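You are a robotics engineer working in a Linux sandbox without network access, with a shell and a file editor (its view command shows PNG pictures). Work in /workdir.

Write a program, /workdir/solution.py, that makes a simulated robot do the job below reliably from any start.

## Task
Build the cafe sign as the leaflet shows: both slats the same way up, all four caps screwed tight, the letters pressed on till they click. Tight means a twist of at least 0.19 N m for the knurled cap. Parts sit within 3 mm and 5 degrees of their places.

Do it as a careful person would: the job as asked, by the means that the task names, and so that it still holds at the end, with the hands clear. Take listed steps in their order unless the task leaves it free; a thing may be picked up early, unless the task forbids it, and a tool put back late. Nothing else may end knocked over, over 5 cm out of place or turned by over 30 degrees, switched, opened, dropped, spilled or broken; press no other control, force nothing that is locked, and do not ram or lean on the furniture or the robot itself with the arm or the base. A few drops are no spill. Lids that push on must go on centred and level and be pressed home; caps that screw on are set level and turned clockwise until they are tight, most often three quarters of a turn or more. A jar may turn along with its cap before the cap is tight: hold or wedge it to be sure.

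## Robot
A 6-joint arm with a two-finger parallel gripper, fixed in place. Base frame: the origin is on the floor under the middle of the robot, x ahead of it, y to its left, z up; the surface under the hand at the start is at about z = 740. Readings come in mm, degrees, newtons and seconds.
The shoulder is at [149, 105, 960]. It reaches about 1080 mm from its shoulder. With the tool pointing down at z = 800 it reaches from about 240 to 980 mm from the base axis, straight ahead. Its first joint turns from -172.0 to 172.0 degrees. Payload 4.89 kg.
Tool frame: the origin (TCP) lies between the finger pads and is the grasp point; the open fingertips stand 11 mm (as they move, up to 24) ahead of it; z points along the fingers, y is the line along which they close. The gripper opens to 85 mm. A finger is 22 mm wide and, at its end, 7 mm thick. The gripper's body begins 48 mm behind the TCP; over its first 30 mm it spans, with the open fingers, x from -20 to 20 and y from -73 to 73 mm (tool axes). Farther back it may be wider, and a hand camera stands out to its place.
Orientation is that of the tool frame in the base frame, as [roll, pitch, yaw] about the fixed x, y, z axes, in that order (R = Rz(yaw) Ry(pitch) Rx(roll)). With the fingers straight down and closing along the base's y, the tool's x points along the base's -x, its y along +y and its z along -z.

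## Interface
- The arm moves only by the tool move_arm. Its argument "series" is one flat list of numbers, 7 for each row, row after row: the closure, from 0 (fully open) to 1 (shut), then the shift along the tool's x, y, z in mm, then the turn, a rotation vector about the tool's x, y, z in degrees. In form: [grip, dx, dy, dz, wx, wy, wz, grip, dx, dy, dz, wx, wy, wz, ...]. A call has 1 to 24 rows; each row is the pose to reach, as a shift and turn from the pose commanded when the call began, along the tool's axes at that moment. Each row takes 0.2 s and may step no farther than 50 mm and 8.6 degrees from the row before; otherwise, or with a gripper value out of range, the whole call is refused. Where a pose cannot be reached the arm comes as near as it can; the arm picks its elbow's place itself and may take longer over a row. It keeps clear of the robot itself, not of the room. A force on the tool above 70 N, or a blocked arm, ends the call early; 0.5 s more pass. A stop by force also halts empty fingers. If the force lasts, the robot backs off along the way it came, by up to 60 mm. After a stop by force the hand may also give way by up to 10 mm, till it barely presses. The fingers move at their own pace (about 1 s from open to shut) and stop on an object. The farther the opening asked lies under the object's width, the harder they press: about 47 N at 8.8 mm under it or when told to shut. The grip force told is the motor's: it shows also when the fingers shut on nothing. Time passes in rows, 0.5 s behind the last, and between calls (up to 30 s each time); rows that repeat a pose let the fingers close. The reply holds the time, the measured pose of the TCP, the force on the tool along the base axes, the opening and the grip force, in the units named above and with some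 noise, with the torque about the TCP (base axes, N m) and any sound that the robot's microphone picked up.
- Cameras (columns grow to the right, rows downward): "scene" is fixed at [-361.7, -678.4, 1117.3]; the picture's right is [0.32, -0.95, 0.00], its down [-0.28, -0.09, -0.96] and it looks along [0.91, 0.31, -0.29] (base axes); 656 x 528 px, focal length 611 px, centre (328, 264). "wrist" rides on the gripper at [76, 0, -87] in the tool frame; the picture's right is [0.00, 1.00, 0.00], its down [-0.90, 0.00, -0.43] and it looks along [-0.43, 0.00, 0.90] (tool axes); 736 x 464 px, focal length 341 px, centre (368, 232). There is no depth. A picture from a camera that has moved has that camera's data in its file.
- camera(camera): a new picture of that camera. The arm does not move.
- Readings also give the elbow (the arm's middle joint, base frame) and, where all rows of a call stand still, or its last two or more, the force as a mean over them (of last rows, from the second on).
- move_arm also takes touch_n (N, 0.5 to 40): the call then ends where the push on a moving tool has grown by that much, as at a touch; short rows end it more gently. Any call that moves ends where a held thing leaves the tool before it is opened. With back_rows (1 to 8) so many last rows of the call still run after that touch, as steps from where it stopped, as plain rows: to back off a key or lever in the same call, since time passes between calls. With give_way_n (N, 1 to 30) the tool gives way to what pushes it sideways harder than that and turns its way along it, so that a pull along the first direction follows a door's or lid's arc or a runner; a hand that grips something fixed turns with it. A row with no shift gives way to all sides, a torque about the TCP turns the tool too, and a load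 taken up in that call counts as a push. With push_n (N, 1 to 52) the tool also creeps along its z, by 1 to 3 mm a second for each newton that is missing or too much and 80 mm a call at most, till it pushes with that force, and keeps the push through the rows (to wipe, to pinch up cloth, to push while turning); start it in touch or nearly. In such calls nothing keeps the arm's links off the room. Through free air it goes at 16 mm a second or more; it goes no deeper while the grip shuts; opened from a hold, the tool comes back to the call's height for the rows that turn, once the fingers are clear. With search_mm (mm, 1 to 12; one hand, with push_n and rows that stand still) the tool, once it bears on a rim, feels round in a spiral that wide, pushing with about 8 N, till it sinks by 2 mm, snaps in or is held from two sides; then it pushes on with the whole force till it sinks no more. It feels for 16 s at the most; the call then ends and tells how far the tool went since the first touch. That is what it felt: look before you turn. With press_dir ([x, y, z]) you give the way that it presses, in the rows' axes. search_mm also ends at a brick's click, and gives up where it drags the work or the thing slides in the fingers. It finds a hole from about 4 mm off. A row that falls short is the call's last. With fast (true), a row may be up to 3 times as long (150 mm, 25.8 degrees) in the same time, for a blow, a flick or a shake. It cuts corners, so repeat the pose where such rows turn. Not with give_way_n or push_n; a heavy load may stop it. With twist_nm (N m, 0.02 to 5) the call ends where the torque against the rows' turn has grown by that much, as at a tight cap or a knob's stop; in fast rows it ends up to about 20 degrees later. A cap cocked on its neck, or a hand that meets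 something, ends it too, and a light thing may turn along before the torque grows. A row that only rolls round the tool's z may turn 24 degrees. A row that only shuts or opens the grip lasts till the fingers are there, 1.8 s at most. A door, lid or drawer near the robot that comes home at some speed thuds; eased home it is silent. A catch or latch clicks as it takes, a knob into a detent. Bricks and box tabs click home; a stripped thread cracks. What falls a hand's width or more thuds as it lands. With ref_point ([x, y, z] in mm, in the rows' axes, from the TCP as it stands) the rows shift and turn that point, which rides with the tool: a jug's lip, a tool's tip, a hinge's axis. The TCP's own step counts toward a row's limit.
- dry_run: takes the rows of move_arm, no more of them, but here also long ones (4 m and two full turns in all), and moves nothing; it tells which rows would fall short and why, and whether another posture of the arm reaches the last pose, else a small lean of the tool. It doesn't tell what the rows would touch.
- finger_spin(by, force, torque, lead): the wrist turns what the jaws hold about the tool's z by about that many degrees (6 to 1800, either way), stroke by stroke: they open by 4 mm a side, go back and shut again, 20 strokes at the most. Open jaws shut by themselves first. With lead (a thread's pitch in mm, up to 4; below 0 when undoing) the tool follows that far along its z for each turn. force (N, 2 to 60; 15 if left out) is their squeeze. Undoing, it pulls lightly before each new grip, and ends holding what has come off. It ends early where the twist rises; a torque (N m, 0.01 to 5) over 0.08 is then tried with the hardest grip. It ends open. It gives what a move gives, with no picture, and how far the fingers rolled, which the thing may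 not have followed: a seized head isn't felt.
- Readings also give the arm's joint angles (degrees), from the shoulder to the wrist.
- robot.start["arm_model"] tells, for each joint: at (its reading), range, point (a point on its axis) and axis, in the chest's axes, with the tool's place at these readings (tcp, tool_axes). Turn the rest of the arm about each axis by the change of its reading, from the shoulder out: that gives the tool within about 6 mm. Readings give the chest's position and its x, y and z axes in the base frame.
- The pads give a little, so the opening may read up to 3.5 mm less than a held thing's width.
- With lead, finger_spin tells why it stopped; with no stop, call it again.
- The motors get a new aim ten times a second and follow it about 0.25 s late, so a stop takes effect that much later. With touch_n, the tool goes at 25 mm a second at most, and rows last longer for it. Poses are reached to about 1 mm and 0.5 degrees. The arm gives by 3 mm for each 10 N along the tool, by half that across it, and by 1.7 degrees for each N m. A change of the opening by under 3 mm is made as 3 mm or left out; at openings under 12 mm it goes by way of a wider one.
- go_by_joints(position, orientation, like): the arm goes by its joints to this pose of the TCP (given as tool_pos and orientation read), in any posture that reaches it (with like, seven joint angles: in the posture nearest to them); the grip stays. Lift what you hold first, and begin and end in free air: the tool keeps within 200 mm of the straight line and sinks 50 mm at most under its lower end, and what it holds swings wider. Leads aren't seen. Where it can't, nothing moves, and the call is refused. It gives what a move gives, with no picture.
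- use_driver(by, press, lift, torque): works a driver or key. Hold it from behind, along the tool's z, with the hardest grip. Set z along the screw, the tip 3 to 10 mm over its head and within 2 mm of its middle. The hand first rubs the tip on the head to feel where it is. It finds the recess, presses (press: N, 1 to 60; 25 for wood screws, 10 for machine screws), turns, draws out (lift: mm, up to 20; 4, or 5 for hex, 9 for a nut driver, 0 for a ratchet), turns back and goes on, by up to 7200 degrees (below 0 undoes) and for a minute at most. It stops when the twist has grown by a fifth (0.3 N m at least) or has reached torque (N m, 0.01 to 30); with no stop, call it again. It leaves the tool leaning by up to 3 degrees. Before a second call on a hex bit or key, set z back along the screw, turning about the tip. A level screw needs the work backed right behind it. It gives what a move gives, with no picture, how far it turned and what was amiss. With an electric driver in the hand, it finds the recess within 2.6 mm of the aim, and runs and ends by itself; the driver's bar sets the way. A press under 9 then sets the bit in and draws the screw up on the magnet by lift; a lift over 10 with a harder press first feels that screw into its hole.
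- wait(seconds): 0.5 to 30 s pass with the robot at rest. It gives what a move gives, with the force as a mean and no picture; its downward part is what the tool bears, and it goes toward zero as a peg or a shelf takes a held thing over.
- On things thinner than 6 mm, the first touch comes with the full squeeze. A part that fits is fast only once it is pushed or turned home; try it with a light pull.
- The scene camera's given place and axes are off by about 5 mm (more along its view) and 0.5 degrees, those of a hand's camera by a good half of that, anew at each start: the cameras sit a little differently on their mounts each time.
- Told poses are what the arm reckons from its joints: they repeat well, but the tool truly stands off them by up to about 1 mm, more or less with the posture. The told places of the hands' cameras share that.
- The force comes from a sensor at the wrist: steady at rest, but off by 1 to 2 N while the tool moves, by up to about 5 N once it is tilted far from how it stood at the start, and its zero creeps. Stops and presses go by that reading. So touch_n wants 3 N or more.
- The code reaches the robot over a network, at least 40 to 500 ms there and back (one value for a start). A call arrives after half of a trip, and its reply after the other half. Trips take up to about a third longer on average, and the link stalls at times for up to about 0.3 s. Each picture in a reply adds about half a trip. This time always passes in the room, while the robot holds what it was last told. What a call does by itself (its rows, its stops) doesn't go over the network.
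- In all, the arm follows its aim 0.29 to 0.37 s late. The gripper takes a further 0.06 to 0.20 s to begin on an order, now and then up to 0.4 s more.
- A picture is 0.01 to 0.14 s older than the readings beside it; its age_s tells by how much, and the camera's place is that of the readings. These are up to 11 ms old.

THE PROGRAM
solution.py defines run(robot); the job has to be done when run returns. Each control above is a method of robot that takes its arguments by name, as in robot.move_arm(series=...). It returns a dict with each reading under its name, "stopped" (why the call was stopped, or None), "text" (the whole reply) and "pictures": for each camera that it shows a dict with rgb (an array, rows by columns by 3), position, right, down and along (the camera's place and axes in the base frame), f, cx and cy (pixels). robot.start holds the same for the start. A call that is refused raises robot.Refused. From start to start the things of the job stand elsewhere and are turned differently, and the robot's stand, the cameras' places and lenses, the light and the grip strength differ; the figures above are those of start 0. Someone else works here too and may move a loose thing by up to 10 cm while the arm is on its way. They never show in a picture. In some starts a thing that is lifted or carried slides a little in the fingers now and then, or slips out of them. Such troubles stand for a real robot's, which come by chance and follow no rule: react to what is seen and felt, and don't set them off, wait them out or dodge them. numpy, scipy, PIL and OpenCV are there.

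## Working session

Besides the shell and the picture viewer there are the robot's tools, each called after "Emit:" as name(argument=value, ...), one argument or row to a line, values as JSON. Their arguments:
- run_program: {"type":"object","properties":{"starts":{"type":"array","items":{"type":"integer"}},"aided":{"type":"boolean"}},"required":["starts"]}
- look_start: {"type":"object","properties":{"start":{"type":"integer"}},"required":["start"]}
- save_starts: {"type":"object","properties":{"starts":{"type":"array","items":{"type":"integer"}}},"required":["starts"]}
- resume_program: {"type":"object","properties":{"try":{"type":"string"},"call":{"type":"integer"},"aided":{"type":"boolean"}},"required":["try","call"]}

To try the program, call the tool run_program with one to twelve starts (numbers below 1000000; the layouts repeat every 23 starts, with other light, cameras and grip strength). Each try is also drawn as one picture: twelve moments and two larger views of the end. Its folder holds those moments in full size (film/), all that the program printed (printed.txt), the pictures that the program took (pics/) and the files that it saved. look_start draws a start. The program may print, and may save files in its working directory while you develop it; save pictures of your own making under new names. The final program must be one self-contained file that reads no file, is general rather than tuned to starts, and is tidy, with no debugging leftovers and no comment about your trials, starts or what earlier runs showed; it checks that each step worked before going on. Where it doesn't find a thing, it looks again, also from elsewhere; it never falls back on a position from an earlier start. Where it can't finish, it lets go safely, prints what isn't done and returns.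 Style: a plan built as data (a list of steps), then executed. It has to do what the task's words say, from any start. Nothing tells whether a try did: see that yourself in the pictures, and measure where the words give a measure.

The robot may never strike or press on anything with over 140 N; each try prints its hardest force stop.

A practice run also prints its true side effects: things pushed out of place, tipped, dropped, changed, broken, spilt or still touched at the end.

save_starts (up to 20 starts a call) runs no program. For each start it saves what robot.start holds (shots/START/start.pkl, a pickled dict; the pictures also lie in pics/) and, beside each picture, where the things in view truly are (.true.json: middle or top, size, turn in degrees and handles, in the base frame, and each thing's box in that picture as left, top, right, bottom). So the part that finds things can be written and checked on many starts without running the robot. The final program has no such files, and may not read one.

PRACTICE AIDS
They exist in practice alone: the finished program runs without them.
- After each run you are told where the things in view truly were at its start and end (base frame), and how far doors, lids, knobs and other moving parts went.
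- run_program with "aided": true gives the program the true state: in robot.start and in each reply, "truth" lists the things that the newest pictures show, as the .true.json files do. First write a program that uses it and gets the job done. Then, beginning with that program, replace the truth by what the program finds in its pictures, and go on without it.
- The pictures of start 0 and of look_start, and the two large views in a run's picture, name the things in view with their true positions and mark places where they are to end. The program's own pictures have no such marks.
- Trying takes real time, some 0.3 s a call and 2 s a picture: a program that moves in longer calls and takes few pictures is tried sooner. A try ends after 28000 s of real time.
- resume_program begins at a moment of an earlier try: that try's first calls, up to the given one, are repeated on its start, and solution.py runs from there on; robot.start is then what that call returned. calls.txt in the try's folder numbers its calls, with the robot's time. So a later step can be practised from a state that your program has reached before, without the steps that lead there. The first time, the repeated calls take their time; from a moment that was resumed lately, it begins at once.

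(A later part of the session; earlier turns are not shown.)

Emit:
run_program(
  starts=[345,346,347,348,349,351,352,353,354,355,356],
)

```text
start 345: the program ran to its end; ended at 1154 s after 647 calls; force stops 0; side effects: none; picture: runs/052_start345/film.png
truly, at the start (base frame, mm): sign backboard middle [591.0, -164.0, 766.0], turned 141.0 degrees; sign spacer middle [321.0, -617.0, 750.0], turned 9.0 degrees; sign spacer middle [472.0, -696.0, 750.0], turned -65.0 degrees; sign spacer middle [672.0, -602.0, 750.0], turned -158.0 degrees; sign spacer middle [414.0, -613.0, 750.0], turned 94.0 degrees; teal arrow slat middle [973.0, -119.0, 758.0], turned -42.0 degrees; white letter slat middle [868.0, -153.0, 761.0], turned -47.0 degrees; knurled cap middle [222.0, -598.0, 748.0], turned -147.0 degrees; knurled cap middle [388.0, -521.0, 748.0], turned -158.0 degrees; knurled cap middle [525.0, -740.0, 748.0], turned -148.0 degrees; knurled cap middle [439.0, -564.0, 748.0], turned -50.0 degrees; raised f letter middle [280.0, -715.0, 747.0], turned 169.0 degrees; raised e letter middle [547.0, -339.0, 747.0], turned 43.0 degrees; raised c letter middle [814.0, -331.0, 747.0], turned 170.0 degrees; raised a letter middle [497.0, -425.0, 747.0], turned -21.0 degrees
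truly, at the end (base frame, mm): sign backboard middle [590.0, -166.0, 766.0], turned 141.0 degrees; sign spacer middle [669.0, -282.0, 768.0], turned 94.0 degrees; sign spacer middle [720.0, -220.0, 768.0], turned -79.0 degrees; sign spacer middle [459.0, -111.0, 768.0], turned -153.0 degrees; sign spacer middle [510.0, -50.0, 768.0], turned 122.0 degrees; teal arrow slat middle [564.0, -198.0, 780.0], turned -39.0 degrees; white letter slat middle [615.0, -136.0, 783.0], turned -39.0 degrees; knurled cap middle [719.0, -221.0, 791.0], turned -149.0 degrees; knurled cap middle [510.0, -50.0, 791.0], turned -135.0 degrees; knurled cap middle [460.0, -112.0, 791.0], turned -129.0 degrees; knurled cap middle [669.0, -282.0, 791.0], turned 13.0 degrees; raised f letter middle [634.0, -152.0, 791.0], turned -40.0 degrees; raised e letter middle [673.0, -183.0, 791.0], turned -39.0 degrees; raised c letter middle [557.0, -88.0, 791.0], turned -39.0 degrees; raised a letter middle [596.0, -120.0, 791.0], turned -39.0 degrees
The sign is built.

start 346: the program ran to its end; ended at 1280 s after 695 calls; force stops 0; side effects: none; picture: runs/052_start346/film.png
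truly, at the start (base frame, mm): sign backboard middle [309.0, 597.0, 766.0], turned -128.0 degrees; sign spacer middle [791.0, 340.0, 750.0], turned 160.0 degrees; sign spacer middle [553.0, 343.0, 750.0], turned 95.0 degrees; sign spacer middle [697.0, 267.0, 750.0], turned -15.0 degrees; sign spacer middle [611.0, 549.0, 750.0], turned -72.0 degrees; teal arrow slat middle [158.0, 870.0, 758.0], turned 43.0 degrees; white letter slat middle [237.0, 814.0, 761.0], turned 42.0 degrees; knurled cap middle [464.0, 434.0, 748.0], turned 79.0 degrees; knurled cap middle [409.0, 304.0, 748.0], turned 129.0 degrees; knurled cap middle [455.0, 373.0, 748.0], turned -28.0 degrees; knurled cap middle [551.0, 414.0, 748.0], turned -49.0 degrees; raised f letter middle [771.0, 579.0, 747.0], turned -120.0 degrees; raised e letter middle [732.0, 385.0, 747.0], turned -58.0 degrees; raised c letter middle [794.0, 410.0, 747.0], turned -45.0 degrees; raised a letter middle [639.0, 463.0, 747.0], turned 147.0 degrees
truly, at the end (base frame, mm): sign backboard middle [311.0, 595.0, 766.0], turned -129.0 degrees; sign spacer middle [427.0, 675.0, 768.0], turned -77.0 degrees; sign spacer middle [364.0, 725.0, 768.0], turned 81.0 degrees; sign spacer middle [195.0, 514.0, 768.0], turned 28.0 degrees; sign spacer middle [258.0, 465.0, 768.0], turned -52.0 degrees; teal arrow slat middle [343.0, 570.0, 780.0], turned 51.0 degrees; white letter slat middle [280.0, 620.0, 783.0], turned 51.0 degrees; knurled cap middle [426.0, 676.0, 791.0], turned 132.0 degrees; knurled cap middle [258.0, 465.0, 791.0], turned 152.0 degrees; knurled cap middle [364.0, 726.0, 791.0], turned -59.0 degrees; knurled cap middle [195.0, 515.0, 791.0], turned -40.0 degrees; raised f letter middle [296.0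, 639.0, 791.0], turned 51.0 degrees; raised e letter middle [327.0, 678.0, 791.0], turned 51.0 degrees; raised c letter middle [233.0, 561.0, 791.0], turned 51.0 degrees; raised a letter middle [265.0, 600.0, 791.0], turned 52.0 degrees
Setback: the fingers did not get the spacer
The sign is built.

start 347: the program ran to its end; ended at 1275 s after 699 calls; force stops 0; side effects: none; picture: runs/052_start347/film.png
truly, at the start (base frame, mm): sign backboard middle [588.0, 699.0, 766.0], turned 124.0 degrees; sign spacer middle [674.0, 482.0, 750.0], turned -150.0 degrees; sign spacer middle [806.0, 553.0, 750.0], turned 126.0 degrees; sign spacer middle [908.0, 351.0, 750.0], turned -173.0 degrees; sign spacer middle [643.0, 245.0, 750.0], turned -22.0 degrees; teal arrow slat middle [294.0, 866.0, 758.0], turned 44.0 degrees; white letter slat middle [352.0, 807.0, 761.0], turned 48.0 degrees; knurled cap middle [915.0, 249.0, 748.0], turned -55.0 degrees; knurled cap middle [796.0, 494.0, 748.0], turned -37.0 degrees; knurled cap middle [797.0, 288.0, 748.0], turned 15.0 degrees; knurled cap middle [802.0, 435.0, 748.0], turned 118.0 degrees; raised f letter middle [915.0, 537.0, 747.0], turned 66.0 degrees; raised e letter middle [471.0, 483.0, 747.0], turned 100.0 degrees; raised c letter middle [609.0, 412.0, 747.0], turned -161.0 degrees; raised a letter middle [817.0, 356.0, 747.0], turned -42.0 degrees
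truly, at the end (base frame, mm): sign backboard middle [561.0, 663.0, 766.0], turned 135.0 degrees; sign spacer middle [685.0, 596.0, 768.0], turned -61.0 degrees; sign spacer middle [628.0, 539.0, 768.0], turned -148.0 degrees; teal arrow slat middle [533.0, 634.0, 780.0], turned -45.0 degrees; white letter slat middle [589.0, 691.0, 783.0], turned -45.0 degrees; knurled cap middle [628.0, 539.0, 791.0], turned -24.0 degrees; knurled cap middle [437.0, 730.0, 791.0], turned -32.0 degrees; knurled cap middle [494.0, 787.0, 791.0], turned -2.0 degrees; knurled cap middle [684.0, 596.0, 791.0], turned 176.0 degrees; raised f letter middle [607.0, 673.0, 791.0], turned -45.0 degrees; raised e letter middle [642.0, 638.0, 791.0], turned -45.0 degrees; raised c letter middle [536.0, 744.0, 791.0], turned -45.0 degrees; raised a letter middle [572.0, 709.0, 791.0], turned -45.0 degrees
The sign is built.

start 348: the program ran to its end; ended at 1427 s after 688 calls; force stops 0; side effects: none; picture: runs/052_start348/film.png
truly, at the start (base frame, mm): sign backboard middle [639.0, 97.0, 766.0], turned -95.0 degrees; sign spacer middle [812.0, -53.0, 750.0], turned -131.0 degrees; sign spacer middle [498.0, -82.0, 750.0], turned -5.0 degrees; sign spacer middle [543.0, -260.0, 750.0], turned 168.0 degrees; sign spacer middle [713.0, -209.0, 750.0], turned -73.0 degrees; teal arrow slat middle [700.0, 444.0, 758.0], turned 2.0 degrees; white letter slat middle [707.0, 361.0, 761.0], turned 4.0 degrees; knurled cap middle [518.0, -392.0, 748.0], turned 133.0 degrees; knurled cap middle [428.0, -125.0, 748.0], turned -53.0 degrees; knurled cap middle [936.0, -135.0, 748.0], turned 90.0 degrees; knurled cap middle [568.0, -319.0, 748.0], turned -130.0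 degrees; raised f letter middle [627.0, -397.0, 747.0], turned -176.0 degrees; raised e letter middle [780.0, 78.0, 747.0], turned 54.0 degrees; raised c letter middle [855.0, 42.0, 747.0], turned -153.0 degrees; raised a letter middle [819.0, -249.0, 747.0], turned 93.0 degrees
truly, at the end (base frame, mm): sign backboard middle [637.0, 96.0, 766.0], turned -95.0 degrees; sign spacer middle [585.0, -35.0, 768.0], turned -124.0 degrees; sign spacer middle [666.0, -42.0, 768.0], turned 64.0 degrees; teal arrow slat middle [598.0, 100.0, 780.0], turned -95.0 degrees; white letter slat middle [677.0, 93.0, 783.0], turned -95.0 degrees; knurled cap middle [688.0, 227.0, 791.0], turned 129.0 degrees; knurled cap middle [609.0, 234.0, 791.0], turned -27.0 degrees; knurled cap middle [586.0, -35.0, 791.0], turned 53.0 degrees; knurled cap middle [665.0, -42.0, 791.0], turned -46.0 degrees; raised f letter middle [674.0, 68.0, 791.0], turned -95.0 degrees; raised e letter middle [670.0, 18.0, 791.0], turned -95.0 degrees; raised c letter middle [683.0, 168.0, 791.0], turned -95.0 degrees; raised a letter middle [679.0, 118.0, 791.0], turned -95.0 degrees
Setback: the fingers did not get the cap
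The sign is built.

start 349: the program ran to its end; ended at 1306 s after 707 calls; force stops 0; side effects: none; picture: runs/052_start349/film.png
truly, at the start (base frame, mm): sign backboard middle [517.0, 677.0, 766.0], turned -55.0 degrees; sign spacer middle [451.0, 411.0, 750.0], turned -156.0 degrees; sign spacer middle [824.0, 301.0, 750.0], turned -95.0 degrees; sign spacer middle [856.0, 337.0, 750.0], turned -138.0 degrees; sign spacer middle [356.0, 557.0, 750.0], turned 141.0 degrees; teal arrow slat middle [245.0, 891.0, 758.0], turned 46.0 degrees; white letter slat middle [325.0, 845.0, 761.0], turned 41.0 degrees; knurled cap middle [656.0, 427.0, 748.0], turned -68.0 degrees; knurled cap middle [715.0, 267.0, 748.0], turned 99.0 degrees; knurled cap middle [732.0, 348.0, 748.0], turned 123.0 degrees; knurled cap middle [882.0, 505.0, 748.0], turned 177.0 degrees; raised f letter middle [471.0, 255.0, 747.0], turned 126.0 degrees; raised e letter middle [375.0, 381.0, 747.0], turned -21.0 degrees; raised c letter middle [804.0, 389.0, 747.0], turned -121.0 degrees; raised a letter middle [742.0, 477.0, 747.0], turned -128.0 degrees
truly, at the end (base frame, mm): sign backboard middle [515.0, 667.0, 766.0], turned -56.0 degrees; sign spacer middle [623.0, 577.0, 768.0], turned -107.0 degrees; sign spacer middle [557.0, 532.0, 768.0], turned 125.0 degrees; teal arrow slat middle [482.0, 645.0, 780.0], turned -56.0 degrees; white letter slat middle [548.0, 690.0, 783.0], turned -56.0 degrees; knurled cap middle [473.0, 801.0, 791.0], turned -119.0 degrees; knurled cap middle [406.0, 757.0, 791.0], turned 119.0 degrees; knurled cap middle [623.0, 577.0, 791.0], turned 173.0 degrees; knurled cap middle [557.0, 533.0, 791.0], turned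 161.0 degrees; raised f letter middle [562.0, 669.0, 791.0], turned -56.0 degrees; raised e letter middle [590.0, 627.0, 791.0], turned -56.0 degrees; raised c letter middle [506.0, 752.0, 791.0], turned -56.0 degrees; raised a letter middle [534.0, 710.0, 791.0], turned -56.0 degrees
Setback: stopped in row 5: the held thing left the tool; the commanded pose is now the measured one
The sign is built.

start 351: the program ran to its end; ended at 1200 s after 628 calls; force stops 0; side effects: none; picture: runs/052_start351/film.png
truly, at the start (base frame, mm): sign backboard middle [638.0, 330.0, 766.0], turned -171.0 degrees; sign spacer middle [538.0, -261.0, 750.0], turned 80.0 degrees; sign spacer middle [460.0, -210.0, 750.0], turned 126.0 degrees; sign spacer middle [866.0, -14.0, 750.0], turned 152.0 degrees; sign spacer middle [421.0, 158.0, 750.0], turned 175.0 degrees; teal arrow slat middle [645.0, 607.0, 758.0], turned -3.0 degrees; white letter slat middle [653.0, 512.0, 761.0], turned 5.0 degrees; knurled cap middle [634.0, 104.0, 748.0], turned 103.0 degrees; knurled cap middle [652.0, -120.0, 748.0], turned -2.0 degrees; knurled cap middle [577.0, 148.0, 748.0], turned -171.0 degrees; knurled cap middle [718.0, 90.0, 748.0], turned -92.0 degrees; raised f letter middle [780.0, 76.0, 747.0], turned -146.0 degrees; raised e letter middle [636.0, -69.0, 747.0], turned 69.0 degrees; raised c letter middle [447.0, -138.0, 747.0], turned -44.0 degrees; raised a letter middle [507.0, 80.0, 747.0], turned -1.0 degrees
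truly, at the end (base frame, mm): sign backboard middle [638.0, 330.0, 766.0], turned -171.0 degrees; sign spacer middle [765.0, 392.0, 768.0], turned 83.0 degrees; sign spacer middle [778.0, 313.0, 768.0], turned -140.0 degrees; sign spacer middle [499.0, 348.0, 768.0], turned 166.0 degrees; sign spacer middle [511.0, 268.0, 768.0], turned -176.0 degrees; teal arrow slat middle [644.0, 290.0, 780.0], turned 9.0 degrees; white letter slat middle [632.0, 369.0, 783.0], turned 9.0 degrees; knurled cap middle [765.0, 391.0, 791.0], turned 63.0 degrees; knurled cap middle [778.0, 313.0, 791.0], turned 71.0 degrees; knurled cap middle [498.0, 347.0, 791.0], turned -166.0 degrees; knurled cap middle [511.0, 268.0, 791.0], turned -105.0 degrees; raised f letter middle [656.0, 373.0, 791.0], turned 9.0 degrees; raised e letter middle [706.0, 382.0, 791.0], turned 10.0 degrees; raised c letter middle [558.0, 357.0, 791.0], turned 10.0 degrees; raised a letter middle [607.0, 365.0, 791.0], turned 9.0 degrees
The sign is built.

start 352: the program ran to its end; ended at 1449 s after 743 calls; force stops 0; side effects: none; picture: runs/052_start352/film.png
truly, at the start (base frame, mm): sign backboard middle [417.0, 565.0, 766.0], turned 6.0 degrees; sign spacer middle [756.0, 321.0, 750.0], turned -166.0 degrees; sign spacer middle [944.0, 592.0, 750.0], turned -49.0 degrees; sign spacer middle [499.0, 296.0, 750.0], turned 172.0 degrees; sign spacer middle [524.0, 347.0, 750.0], turned 148.0 degrees; teal arrow slat middle [274.0, 920.0, 758.0], turned 44.0 degrees; white letter slat middle [332.0, 832.0, 761.0], turned 42.0 degrees; knurled cap middle [609.0, 377.0, 748.0], turned 156.0 degrees; knurled cap middle [704.0, 448.0, 748.0], turned -6.0 degrees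; knurled cap middle [699.0, 534.0, 748.0], turned 155.0 degrees; knurled cap middle [833.0, 600.0, 748.0], turned -171.0 degrees; raised f letter middle [650.0, 298.0, 747.0], turned 58.0 degrees; raised e letter middle [801.0, 477.0, 747.0], turned 124.0 degrees; raised c letter middle [627.0, 701.0, 747.0], turned 161.0 degrees; raised a letter middle [760.0, 423.0, 747.0], turned -120.0 degrees
truly, at the end (base frame, mm): sign backboard middle [419.0, 563.0, 766.0], turned 6.0 degrees; sign spacer middle [289.0, 510.0, 768.0], turned -125.0 degrees; sign spacer middle [557.0, 536.0, 768.0], turned -10.0 degrees; sign spacer middle [549.0, 617.0, 768.0], turned 89.0 degrees; teal arrow slat middle [423.0, 523.0, 780.0], turned 6.0 degrees; white letter slat middle [416.0, 603.0, 783.0], turned 6.0 degrees; knurled cap middle [281.0, 589.0, 791.0], turned 178.0 degrees; knurled cap middle [289.0, 510.0, 791.0], turned 20.0 degrees; knurled cap middle [549.0, 616.0, 791.0], turned 77.0 degrees; knurled cap middle [557.0, 537.0, 791.0], turned -154.0 degrees; raised f letter middle [441.0, 605.0, 791.0], turned 6.0 degrees; raised e letter middle [490.0, 610.0, 791.0], turned 6.0 degrees; raised c letter middle [341.0, 595.0, 791.0], turned 6.0 degrees; raised a letter middle [391.0, 600.0, 791.0], turned 6.0 degrees
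The sign is built.

start 353: the program ran to its end; ended at 1357 s after 649 calls; force stops 0; side effects: none; picture: runs/052_start353/film.png
truly, at the start (base frame, mm): sign backboard middle [549.0, 552.0, 766.0], turned -46.0 degrees; sign spacer middle [890.0, 407.0, 750.0], turned -101.0 degrees; sign spacer middle [736.0, 232.0, 750.0], turned -76.0 degrees; sign spacer middle [937.0, 253.0, 750.0], turned -167.0 degrees; sign spacer middle [524.0, 306.0, 750.0], turned 42.0 degrees; teal arrow slat middle [318.0, 813.0, 758.0], turned 45.0 degrees; white letter slat middle [390.0, 780.0, 761.0], turned 48.0 degrees; knurled cap middle [763.0, 427.0, 748.0], turned 137.0 degrees; knurled cap middle [666.0, 231.0, 748.0], turned -112.0 degrees; knurled cap middle [822.0, 274.0, 748.0], turned 21.0 degrees; knurled cap middle [758.0, 192.0, 748.0], turned 122.0 degrees; raised f letter middle [811.0, 387.0, 747.0], turned -170.0 degrees; raised e letter middle [475.0, 405.0, 747.0], turned -122.0 degrees; raised c letter middle [654.0, 625.0, 747.0], turned 134.0 degrees; raised a letter middle [474.0, 276.0, 747.0], turned -18.0 degrees
truly, at the end (base frame, mm): sign backboard middle [549.0, 552.0, 766.0], turned -46.0 degrees; sign spacer middle [425.0, 622.0, 768.0], turned -70.0 degrees; sign spacer middle [483.0, 677.0, 768.0], turned 21.0 degrees; teal arrow slat middle [520.0, 525.0, 780.0], turned -46.0 degrees; white letter slat middle [577.0, 581.0, 783.0], turned -46.0 degrees; knurled cap middle [426.0, 622.0, 791.0], turned 160.0 degrees; knurled cap middle [614.0, 428.0, 791.0], turned -87.0 degrees; knurled cap middle [671.0, 483.0, 791.0], turned 90.0 degrees; knurled cap middle [483.0, 677.0, 791.0], turned 113.0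 degrees; raised f letter middle [594.0, 563.0, 791.0], turned -46.0 degrees; raised e letter middle [629.0, 527.0, 791.0], turned -46.0 degrees; raised c letter middle [525.0, 635.0, 791.0], turned -46.0 degrees; raised a letter middle [560.0, 599.0, 791.0], turned -46.0 degrees
The sign is built.

start 354: the program ran to its end; ended at 1482 s after 715 calls; force stops 0; side effects: none; picture: runs/052_start354/film.png
truly, at the start (base frame, mm): sign backboard middle [403.0, 627.0, 766.0], turned -136.0 degrees; sign spacer middle [694.0, 272.0, 750.0], turned 155.0 degrees; sign spacer middle [627.0, 705.0, 750.0], turned 20.0 degrees; sign spacer middle [564.0, 513.0, 750.0], turned 114.0 degrees; sign spacer middle [590.0, 449.0, 750.0], turned 139.0 degrees; teal arrow slat middle [320.0, 946.0, 758.0], turned 42.0 degrees; white letter slat middle [365.0, 878.0, 761.0], turned 44.0 degrees; knurled cap middle [408.0, 468.0, 748.0], turned -138.0 degrees; knurled cap middle [816.0, 273.0, 748.0], turned -114.0 degrees; knurled cap middle [855.0, 329.0, 748.0], turned -7.0 degrees; knurled cap middle [472.0, 447.0, 748.0], turned -109.0 degrees; raised f letter middle [845.0, 605.0, 747.0], turned -140.0 degrees; raised e letter middle [803.0, 521.0, 747.0], turned -8.0 degrees; raised c letter middle [733.0, 376.0, 747.0], turned 132.0 degrees; raised a letter middle [650.0, 359.0, 747.0], turned 123.0 degrees
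truly, at the end (base frame, mm): sign backboard middle [401.0, 624.0, 766.0], turned -136.0 degrees; sign spacer middle [333.0, 501.0, 768.0], turned 23.0 degrees; sign spacer middle [525.0, 690.0, 768.0], turned 158.0 degrees; teal arrow slat middle [429.0, 596.0, 780.0], turned 44.0 degrees; white letter slat middle [373.0, 652.0, 783.0], turned 44.0 degrees; knurled cap middle [526.0, 690.0, 791.0], turned -20.0 degrees; knurled cap middle [470.0, 747.0, 791.0], turned -138.0 degrees; knurled cap middle [277.0, 559.0, 791.0], turned 2.0 degrees; knurled cap middle [333.0, 501.0, 791.0], turned -107.0 degrees; raised f letter middle [391.0, 670.0, 791.0], turned 44.0 degrees; raised e letter middle [427.0, 705.0, 791.0], turned 44.0 degrees; raised c letter middle [319.0, 600.0, 791.0], turned 44.0 degrees; raised a letter middle [355.0, 635.0, 791.0], turned 44.0 degrees
Setback: the fingers did not get the spacer
The sign is built.

start 355: the program ran to its end; ended at 1239 s after 682 calls; force stops 0; side effects: none; picture: runs/052_start355/film.png
truly, at the start (base frame, mm): sign backboard middle [360.0, 486.0, 766.0], turned -152.0 degrees; sign spacer middle [571.0, 623.0, 750.0], turned -14.0 degrees; sign spacer middle [621.0, 345.0, 750.0], turned -77.0 degrees; sign spacer middle [489.0, 319.0, 750.0], turned 78.0 degrees; sign spacer middle [561.0, 319.0, 750.0], turned 87.0 degrees; teal arrow slat middle [224.0, 830.0, 758.0], turned 42.0 degrees; white letter slat middle [267.0, 762.0, 761.0], turned 44.0 degrees; knurled cap middle [473.0, 241.0, 748.0], turned 156.0 degrees; knurled cap middle [676.0, 158.0, 748.0], turned -123.0 degrees; knurled cap middle [702.0, 269.0, 748.0], turned -177.0 degrees; knurled cap middle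 [509.0, 399.0, 748.0], turned -109.0 degrees; raised f letter middle [417.0, 193.0, 747.0], turned -35.0 degrees; raised e letter middle [616.0, 276.0, 747.0], turned -32.0 degrees; raised c letter middle [632.0, 553.0, 747.0], turned 65.0 degrees; raised a letter middle [731.0, 562.0, 747.0], turned -162.0 degrees
truly, at the end (base frame, mm): sign backboard middle [360.0, 484.0, 766.0], turned -152.0 degrees; sign spacer middle [261.0, 385.0, 768.0], turned 19.0 degrees; sign spacer middle [223.0, 456.0, 768.0], turned 96.0 degrees; teal arrow slat middle [380.0, 449.0, 780.0], turned 28.0 degrees; white letter slat middle [342.0, 519.0, 783.0], turned 28.0 degrees; knurled cap middle [498.0, 512.0, 791.0], turned -154.0 degrees; knurled cap middle [223.0, 455.0, 791.0], turned -120.0 degrees; knurled cap middle [461.0, 583.0, 791.0], turned 145.0 degrees; knurled cap middle [260.0, 385.0, 791.0], turned -72.0 degrees; raised f letter middle [364.0, 530.0, 791.0], turned 28.0 degrees; raised e letter middle [408.0, 554.0, 791.0], turned 28.0 degrees; raised c letter middle [276.0, 483.0, 791.0], turned 29.0 degrees; raised a letter middle [320.0, 507.0, 791.0], turned 28.0 degrees
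Setback: the fingers did not get the spacer
The sign is built.

start 356: the program ran to its end; ended at 1475 s after 823 calls; force stops 0; side effects: none; picture: runs/052_start356/film.png
truly, at the start (base frame, mm): sign backboard middle [672.0, 672.0, 766.0], turned -37.0 degrees; sign spacer middle [951.0, 300.0, 750.0], turned -48.0 degrees; sign spacer middle [814.0, 275.0, 750.0], turned 0.0 degrees; sign spacer middle [474.0, 529.0, 750.0], turned 25.0 degrees; sign spacer middle [691.0, 327.0, 750.0], turned -137.0 degrees; teal arrow slat middle [380.0, 884.0, 758.0], turned 45.0 degrees; white letter slat middle [419.0, 812.0, 761.0], turned 47.0 degrees; knurled cap middle [521.0, 614.0, 748.0], turned -114.0 degrees; knurled cap middle [763.0, 379.0, 748.0], turned -1.0 degrees; knurled cap middle [874.0, 398.0, 748.0], turned -123.0 degrees; knurled cap middle [853.0, 504.0, 748.0], turned 105.0 degrees; raised f letter middle [679.0, 258.0, 747.0], turned -27.0 degrees; raised e letter middle [763.0, 212.0, 747.0], turned -122.0 degrees; raised c letter middle [618.0, 411.0, 747.0], turned -99.0 degrees; raised a letter middle [897.0, 170.0, 747.0], turned 71.0 degrees
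truly, at the end (base frame, mm): sign backboard middle [638.0, 615.0, 766.0], turned -42.0 degrees; sign spacer middle [711.0, 495.0, 768.0], turned -12.0 degrees; sign spacer middle [765.0, 553.0, 768.0], turned 81.0 degrees; sign spacer middle [512.0, 677.0, 768.0], turned -110.0 degrees; teal arrow slat middle [612.0, 586.0, 780.0], turned -43.0 degrees; white letter slat middle [666.0, 645.0, 783.0], turned -42.0 degrees; knurled cap middle [711.0, 495.0, 791.0], turned -126.0 degrees; knurled cap middle [765.0, 554.0, 791.0], turned 65.0 degrees; knurled cap middle [566.0, 736.0, 791.0], turned -142.0 degrees; knurled cap middle [512.0, 677.0, 791.0], turned 126.0 degrees; raised f letter middle [684.0, 628.0, 791.0], turned -43.0 degrees; raised e letter middle [721.0, 594.0, 791.0], turned -42.0 degrees; raised c letter middle [610.0, 695.0, 791.0], turned -42.0 degrees; raised a letter middle [647.0, 662.0, 791.0], turned -42.0 degrees
Setback: the fingers met something beside the cap
Setback: the fingers met something beside the cap
Setback: the fingers met something beside the cap
The sign is built.
```

View /workdir/runs/052_start356/film.png

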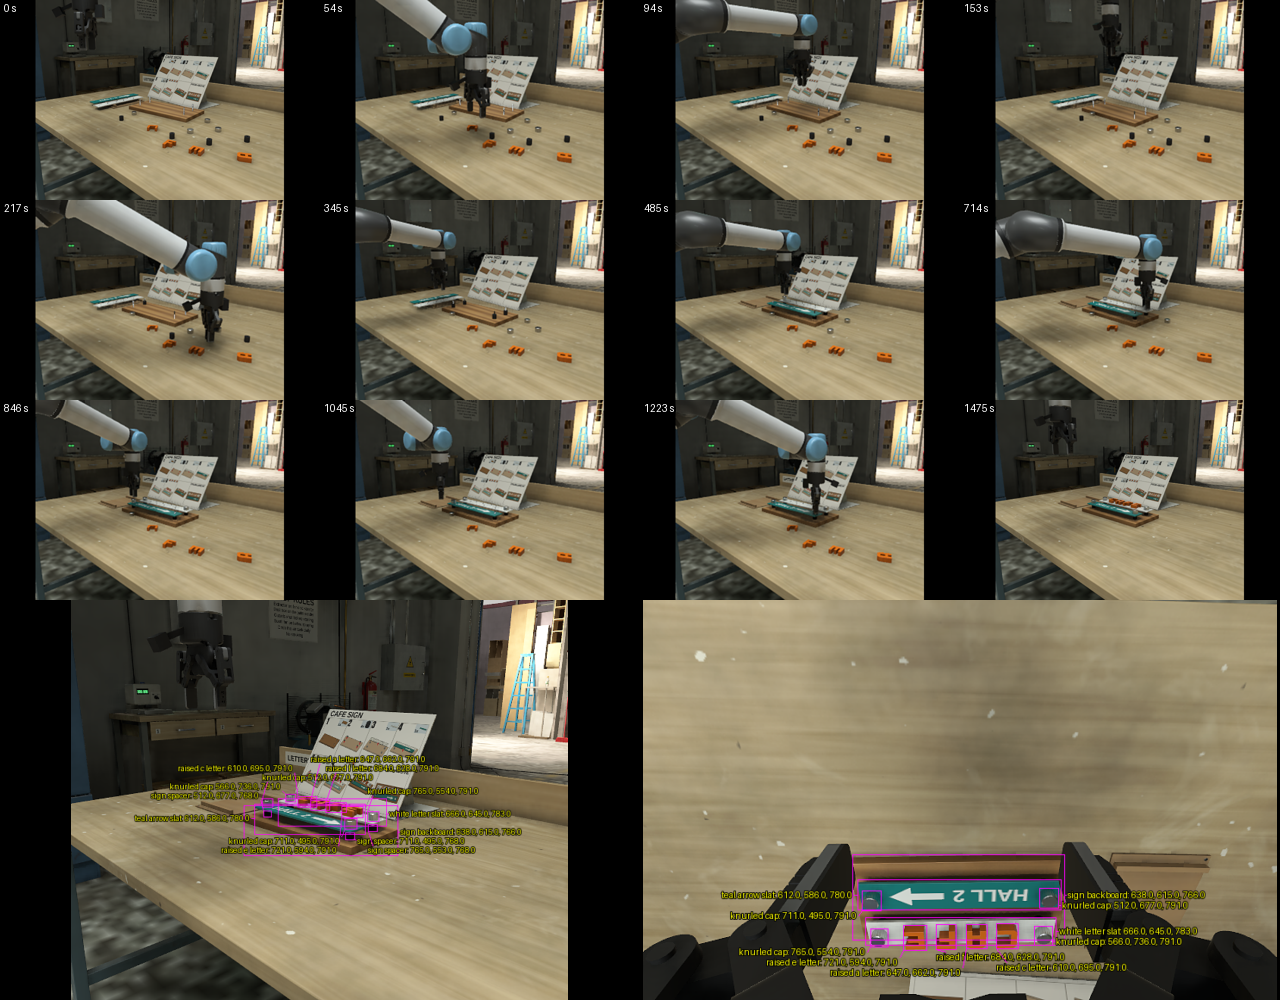

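View /workdir/runs/052_start347/film.png

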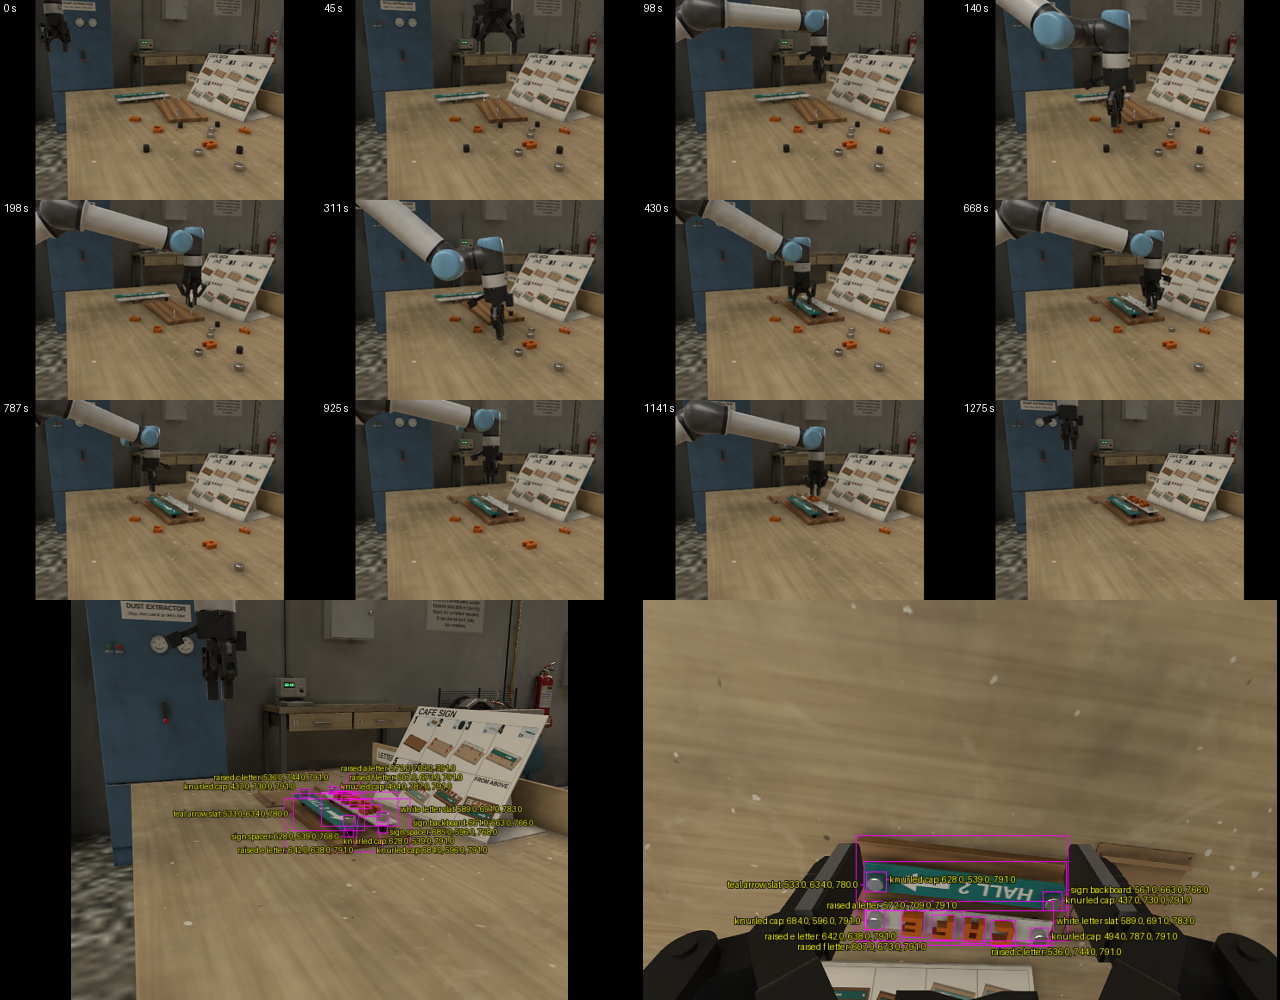

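```bash
cd /workdir && md5sum solution.py && for d in runs/051_* runs/052_*; do echo "== $d: $(tr '\n' '|' < $d/printed.txt | cut -c1-400)"; done; ls runs/052_start356; head -c 1500 runs/052_start356/calls.txt; echo; grep -i -n "twist" runs/052_start356/calls.txt | cut -c1-300 | head -30
```

```text
f36cbc43ba464cb6f10d540088a901eb  solution.py
== runs/051_start334: The sign is built.|
== runs/051_start335: The sign is built.|
== runs/051_start336: The sign is built.|
== runs/051_start337: Setback: stopped in row 12: the held thing left the tool; the commanded pose is now the measured one|Setback: stopped in row 7: the held thing left the tool; the commanded pose is now the measured one|Setback: the fingers did not get the cap|The sign is built.|
== runs/051_start338: The sign is built.|
== runs/051_start339: Setback: the fingers did not get the spacer|Setback: stopped in row 5: the held thing left the tool; the commanded pose is now the measured one|The sign is built.|
== runs/051_start340: Setback: the fingers did not get the spacer|Setback: the spacer is no longer in the fingers|Setback: stopped in row 8: the held thing left the tool; the commanded pose is now the measured one|The sign is built.|
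== runs/051_start341: Setback: the fingers did not get the spacer|The sign is built.|
== runs/051_start342: The sign is built.|
== runs/051_start343: Setback: the fingers did not get the cap|The sign is built.|
== runs/051_start344: Setback: the fingers did not get the letter C|Setback: stopped in row 4: the held thing left the tool; the commanded pose is now the measured one|The sign is built.|
== runs/051_start350: Setback: the fingers did not get the spacer|The sign is built.|
== runs/052_start345: The sign is built.|
== runs/052_start346: Setback: the fingers did not get the spacer|The sign is built.|
== runs/052_start347: The sign is built.|
== runs/052_start348: Setback: the fingers did not get the cap|The sign is built.|
== runs/052_start349: Setback: stopped in row 5: the held thing left the tool; the commanded pose is now the measured one|The sign is built.|
== runs/052_start351: The sign is built.|
== runs/052_start352: The sign is built.|
== runs/052_start353: The sign is built.|
== runs/052_start354: Setback: the fingers did not get the spacer|The sign is built.|
== runs/052_start355: Setback: the fingers did not get the spacer|The sign is built.|
== runs/052_start356: Setback: the fingers met something beside the cap|Setback: the fingers met something beside the cap|Setback: the fingers met something beside the cap|The sign is built.|
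calls.txt
film
film.png
pics
printed.txt
solution.py
1 2.1 s move_arm
2 3.2 s wait
3 3.3 s camera
4 6.5 s move_arm
5 7.6 s wait
6 7.7 s camera
7 10.6 s move_arm
8 11.8 s wait
9 11.8 s camera
10 15.6 s move_arm
11 16.7 s wait
12 16.8 s camera
13 19.6 s move_arm
14 20.6 s wait
15 20.8 s camera
16 23.5 s move_arm
17 24.6 s wait
18 24.8 s camera
19 27.5 s move_arm
20 28.6 s wait
21 28.8 s camera
22 41.1 s move_arm
23 44.4 s move_arm
24 45.5 s wait
25 45.6 s camera
26 49.0 s move_arm
27 50.1 s wait
28 50.2 s camera
29 53.2 s move_arm
30 54.3 s wait
31 54.4 s camera
32 56.6 s move_arm
33 57.7 s wait
34 57.8 s camera
35 60.4 s move_arm
36 61.5 s wait
37 61.6 s camera
38 64.8 s move_arm
39 66.0 s wait
40 66.1 s camera
41 69.5 s move_arm
42 70.6 s wait
43 70.7 s camera
44 77.1 s move_arm
45 78.2 s wait
46 78.3 s camera
47 79.7 s move_arm
48 80.8 s wait
49 80.9 s camera
50 83.2 s move_arm
51 85.3 s move_arm
52 87.0 s move_arm
53 89.3 s move_arm
54 90.8 s move_arm
55 93.1 s move_arm
56 94.2 s wait
57 94.4 s camera
58 96.3 s move_arm
59 97.5 s wait
60 97.5 s camera
61 100.0 s move_arm
62 101.1 s wait
63 101.2 s camera
64 103.7 s move_arm
65 105.8 s move_arm
66 107.5 s move_arm
67 109.2 s move_arm
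68 110.7 s move_arm
69 113.2 s move_arm
70 114.3 s wait
71 114.4 s camera
72 116.9 s move_arm
73 119.0 s move_arm
74 120.7 s move_arm
75 123.0 s move_arm
76 124.5 s move_arm
77 127.0 s move_arm
78 128.2 s wait
79 128.3 s camera
80 130.2 s move_arm
81 131.3 s wait
82 131.4 s camera
83 133.7 s move_arm
84 134.8 s wait
85 134.9 s camera
86 137.5 s mo
```

```bash
cd /workdir && grep -n "^def \|^class \|    def " solution.py | sed -n 1,200p | tail -90; grep -n -i "TIGHT\|twist" solution.py | head -40
```

```text
879:    def slide(self, way, step=20.0, rest=0, **options):
885:    def set_opening(self, opening):
889:    def roll(self, angle, rise=0.0, **options):
894:    def feel_level(self, opening, depth):
901:    def settle(self, target, near=0.3, straight=0.15):
917:    def attitude(self, pose):
923:    def route(self, start, end):
930:    def path(self, stops, height):
949:class Seat:
962:    def on(self, board, gap=0.0):
969:class Bench:
972:    def __init__(self, robot):
980:    def travel(self, *stops, height=CRUISE):
994:    def look(self, pose=None, height=CRUISE):
1002:    def look_from(self, poses, height=CRUISE):
1010:    def in_hand(self):
1013:    def on_board(self):
1017:    def obstacles(self):
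1020:    def covers(self):
1025:    def clearances(self, hand, opening, part=None):
1034:    def circle_round(self, place):
1045:    def table_spots(self, nearest, farthest):
1051:    def note(self, part, sure=False):
1058:    def note_small(self, view):
1062:    def note_slats(self, views, centre, half):
1070:    def note_slat(self, views, shape, pose):
1081:    def examine(self, shape, place):
1104:    def hunt(self, shape, views, place, radius):
1118:    def look_round(self, shape, place):
1128:    def survey(self):
1163:    def calibrate_camera(self):
1181:    def gauge_table(self):
1187:    def spot_board(self, views, centre, half):
1199:    def track_board(self, view, slack=SLIDING, least=0.5):
1209:    def view_board(self, slack=SLIDING):
1229:    def view_part(self, view, seat, gap):
1237:    def sits(self, view, seat, gap=0.0):
1258:class Grasp:
1272:    def opening(self):
1277:def slat_pinches(slat):
1287:def pinches(part):
1302:def turns_left(shape, up):
1311:def grasps(part):
1330:class Builder(Bench):
1333:    def __init__(self, robot):
1338:    def strain(self, hand, opening, part=None):
1348:    def plan_grasp(self, part, seat):
1365:    def look_closely(self, guess, grasp):
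1378:    def drag_clear(self, part):
1399:    def choose(self, seat, examined):
1404:        def rank(guess, grasp):
1410:    def approach(self, seat):
1438:    def grips(self, width):
1441:    def pick_up(self, part, grasp):
1466:    def lift_free(self, tare):
1478:    def let_go(self):
1482:    def free_place(self, seat):
1500:    def rack_place(self):
1506:    def set_down(self, seat):
1515:    def carry(self, hand):
1524:    def fetch(self, seat):
1537:    def track_held(self, view):
1551:    def track_both(self, view):
1561:    def over_stud(self, seat):
1567:    def line_up(self, seat, nudge):
1593:    def offset(self, seat):
1597:    def is_down(self, seat):
1600:    def lower(self, seat):
1608:    def insert(self, seat):
1625:    def push_till_click(self, forces):
1632:    def mount(self, seat):
1649:    def hand_over(self, hand):
1657:    def press_home(self, seat):
1670:    def screw_down(self):
1689:    def tighten(self, seat):
1704:    def out_of_reach(self, board):
1708:    def plan_pull(self, wedged):
1729:    def pull_board(self, wedged=None):
1743:    def make_room(self, slat):
1752:    def draw_board_near(self):
1760:    def face_board(self):
1767:    def inspect(self):
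1775:    def recover(self, on_the_spot):
1793:    def look_for_fallen(self, seat, place):
1800:    def withdraw(self):
1808:class Step:
1814:def make_plan():
1837:def attempt(builder, action, *arguments):
1847:def carry_out(builder, step, tries=8):
1855:def run(robot):
48:def motion(twist):
49:    return shift(*twist[:3]) @ turn(*twist[3:])
52:def twist_of(pose):
872:            series = [float(v) for row in rows for v in (closure, *twist_of(inv(origin) @ row))]
904:            spin = twist_of(inv(self.pose) @ target)[3:]
908:            self.follow([self.pose @ turn(*twist_of(inv(self.pose) @ target)[3:])] * 2)
1234:        off = twist_of(inv(pose) @ part.pose)
1518:        if not self.held.shape.small and norm(twist_of(inv(arm.pose) @ hand)[3:]) > 15:
1557:        there = self.track_board(view, (0, 3, 0, 0, 0, 1)) and norm(twist_of(inv(before) @ self.board)) < 3
1671:        """Turns the cap between the fingers in long strokes of the wrist till it bears the full twist.
1673:        Each stroke begins at the same height: fingertips that rub on the slat would pass for a tight cap.
1680:            free = arm.roll(STROKE, twist_nm=0.2, push_n=4)
1687:        raise Setback("the cap does not get tight")
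1689:    def tighten(self, seat):
1690:        """Screws a cap tight, and feels whether it has come down on the slat."""
1829:                 Step(f"screw the {corner} cap tight", Builder.tighten, (seat,))]
```

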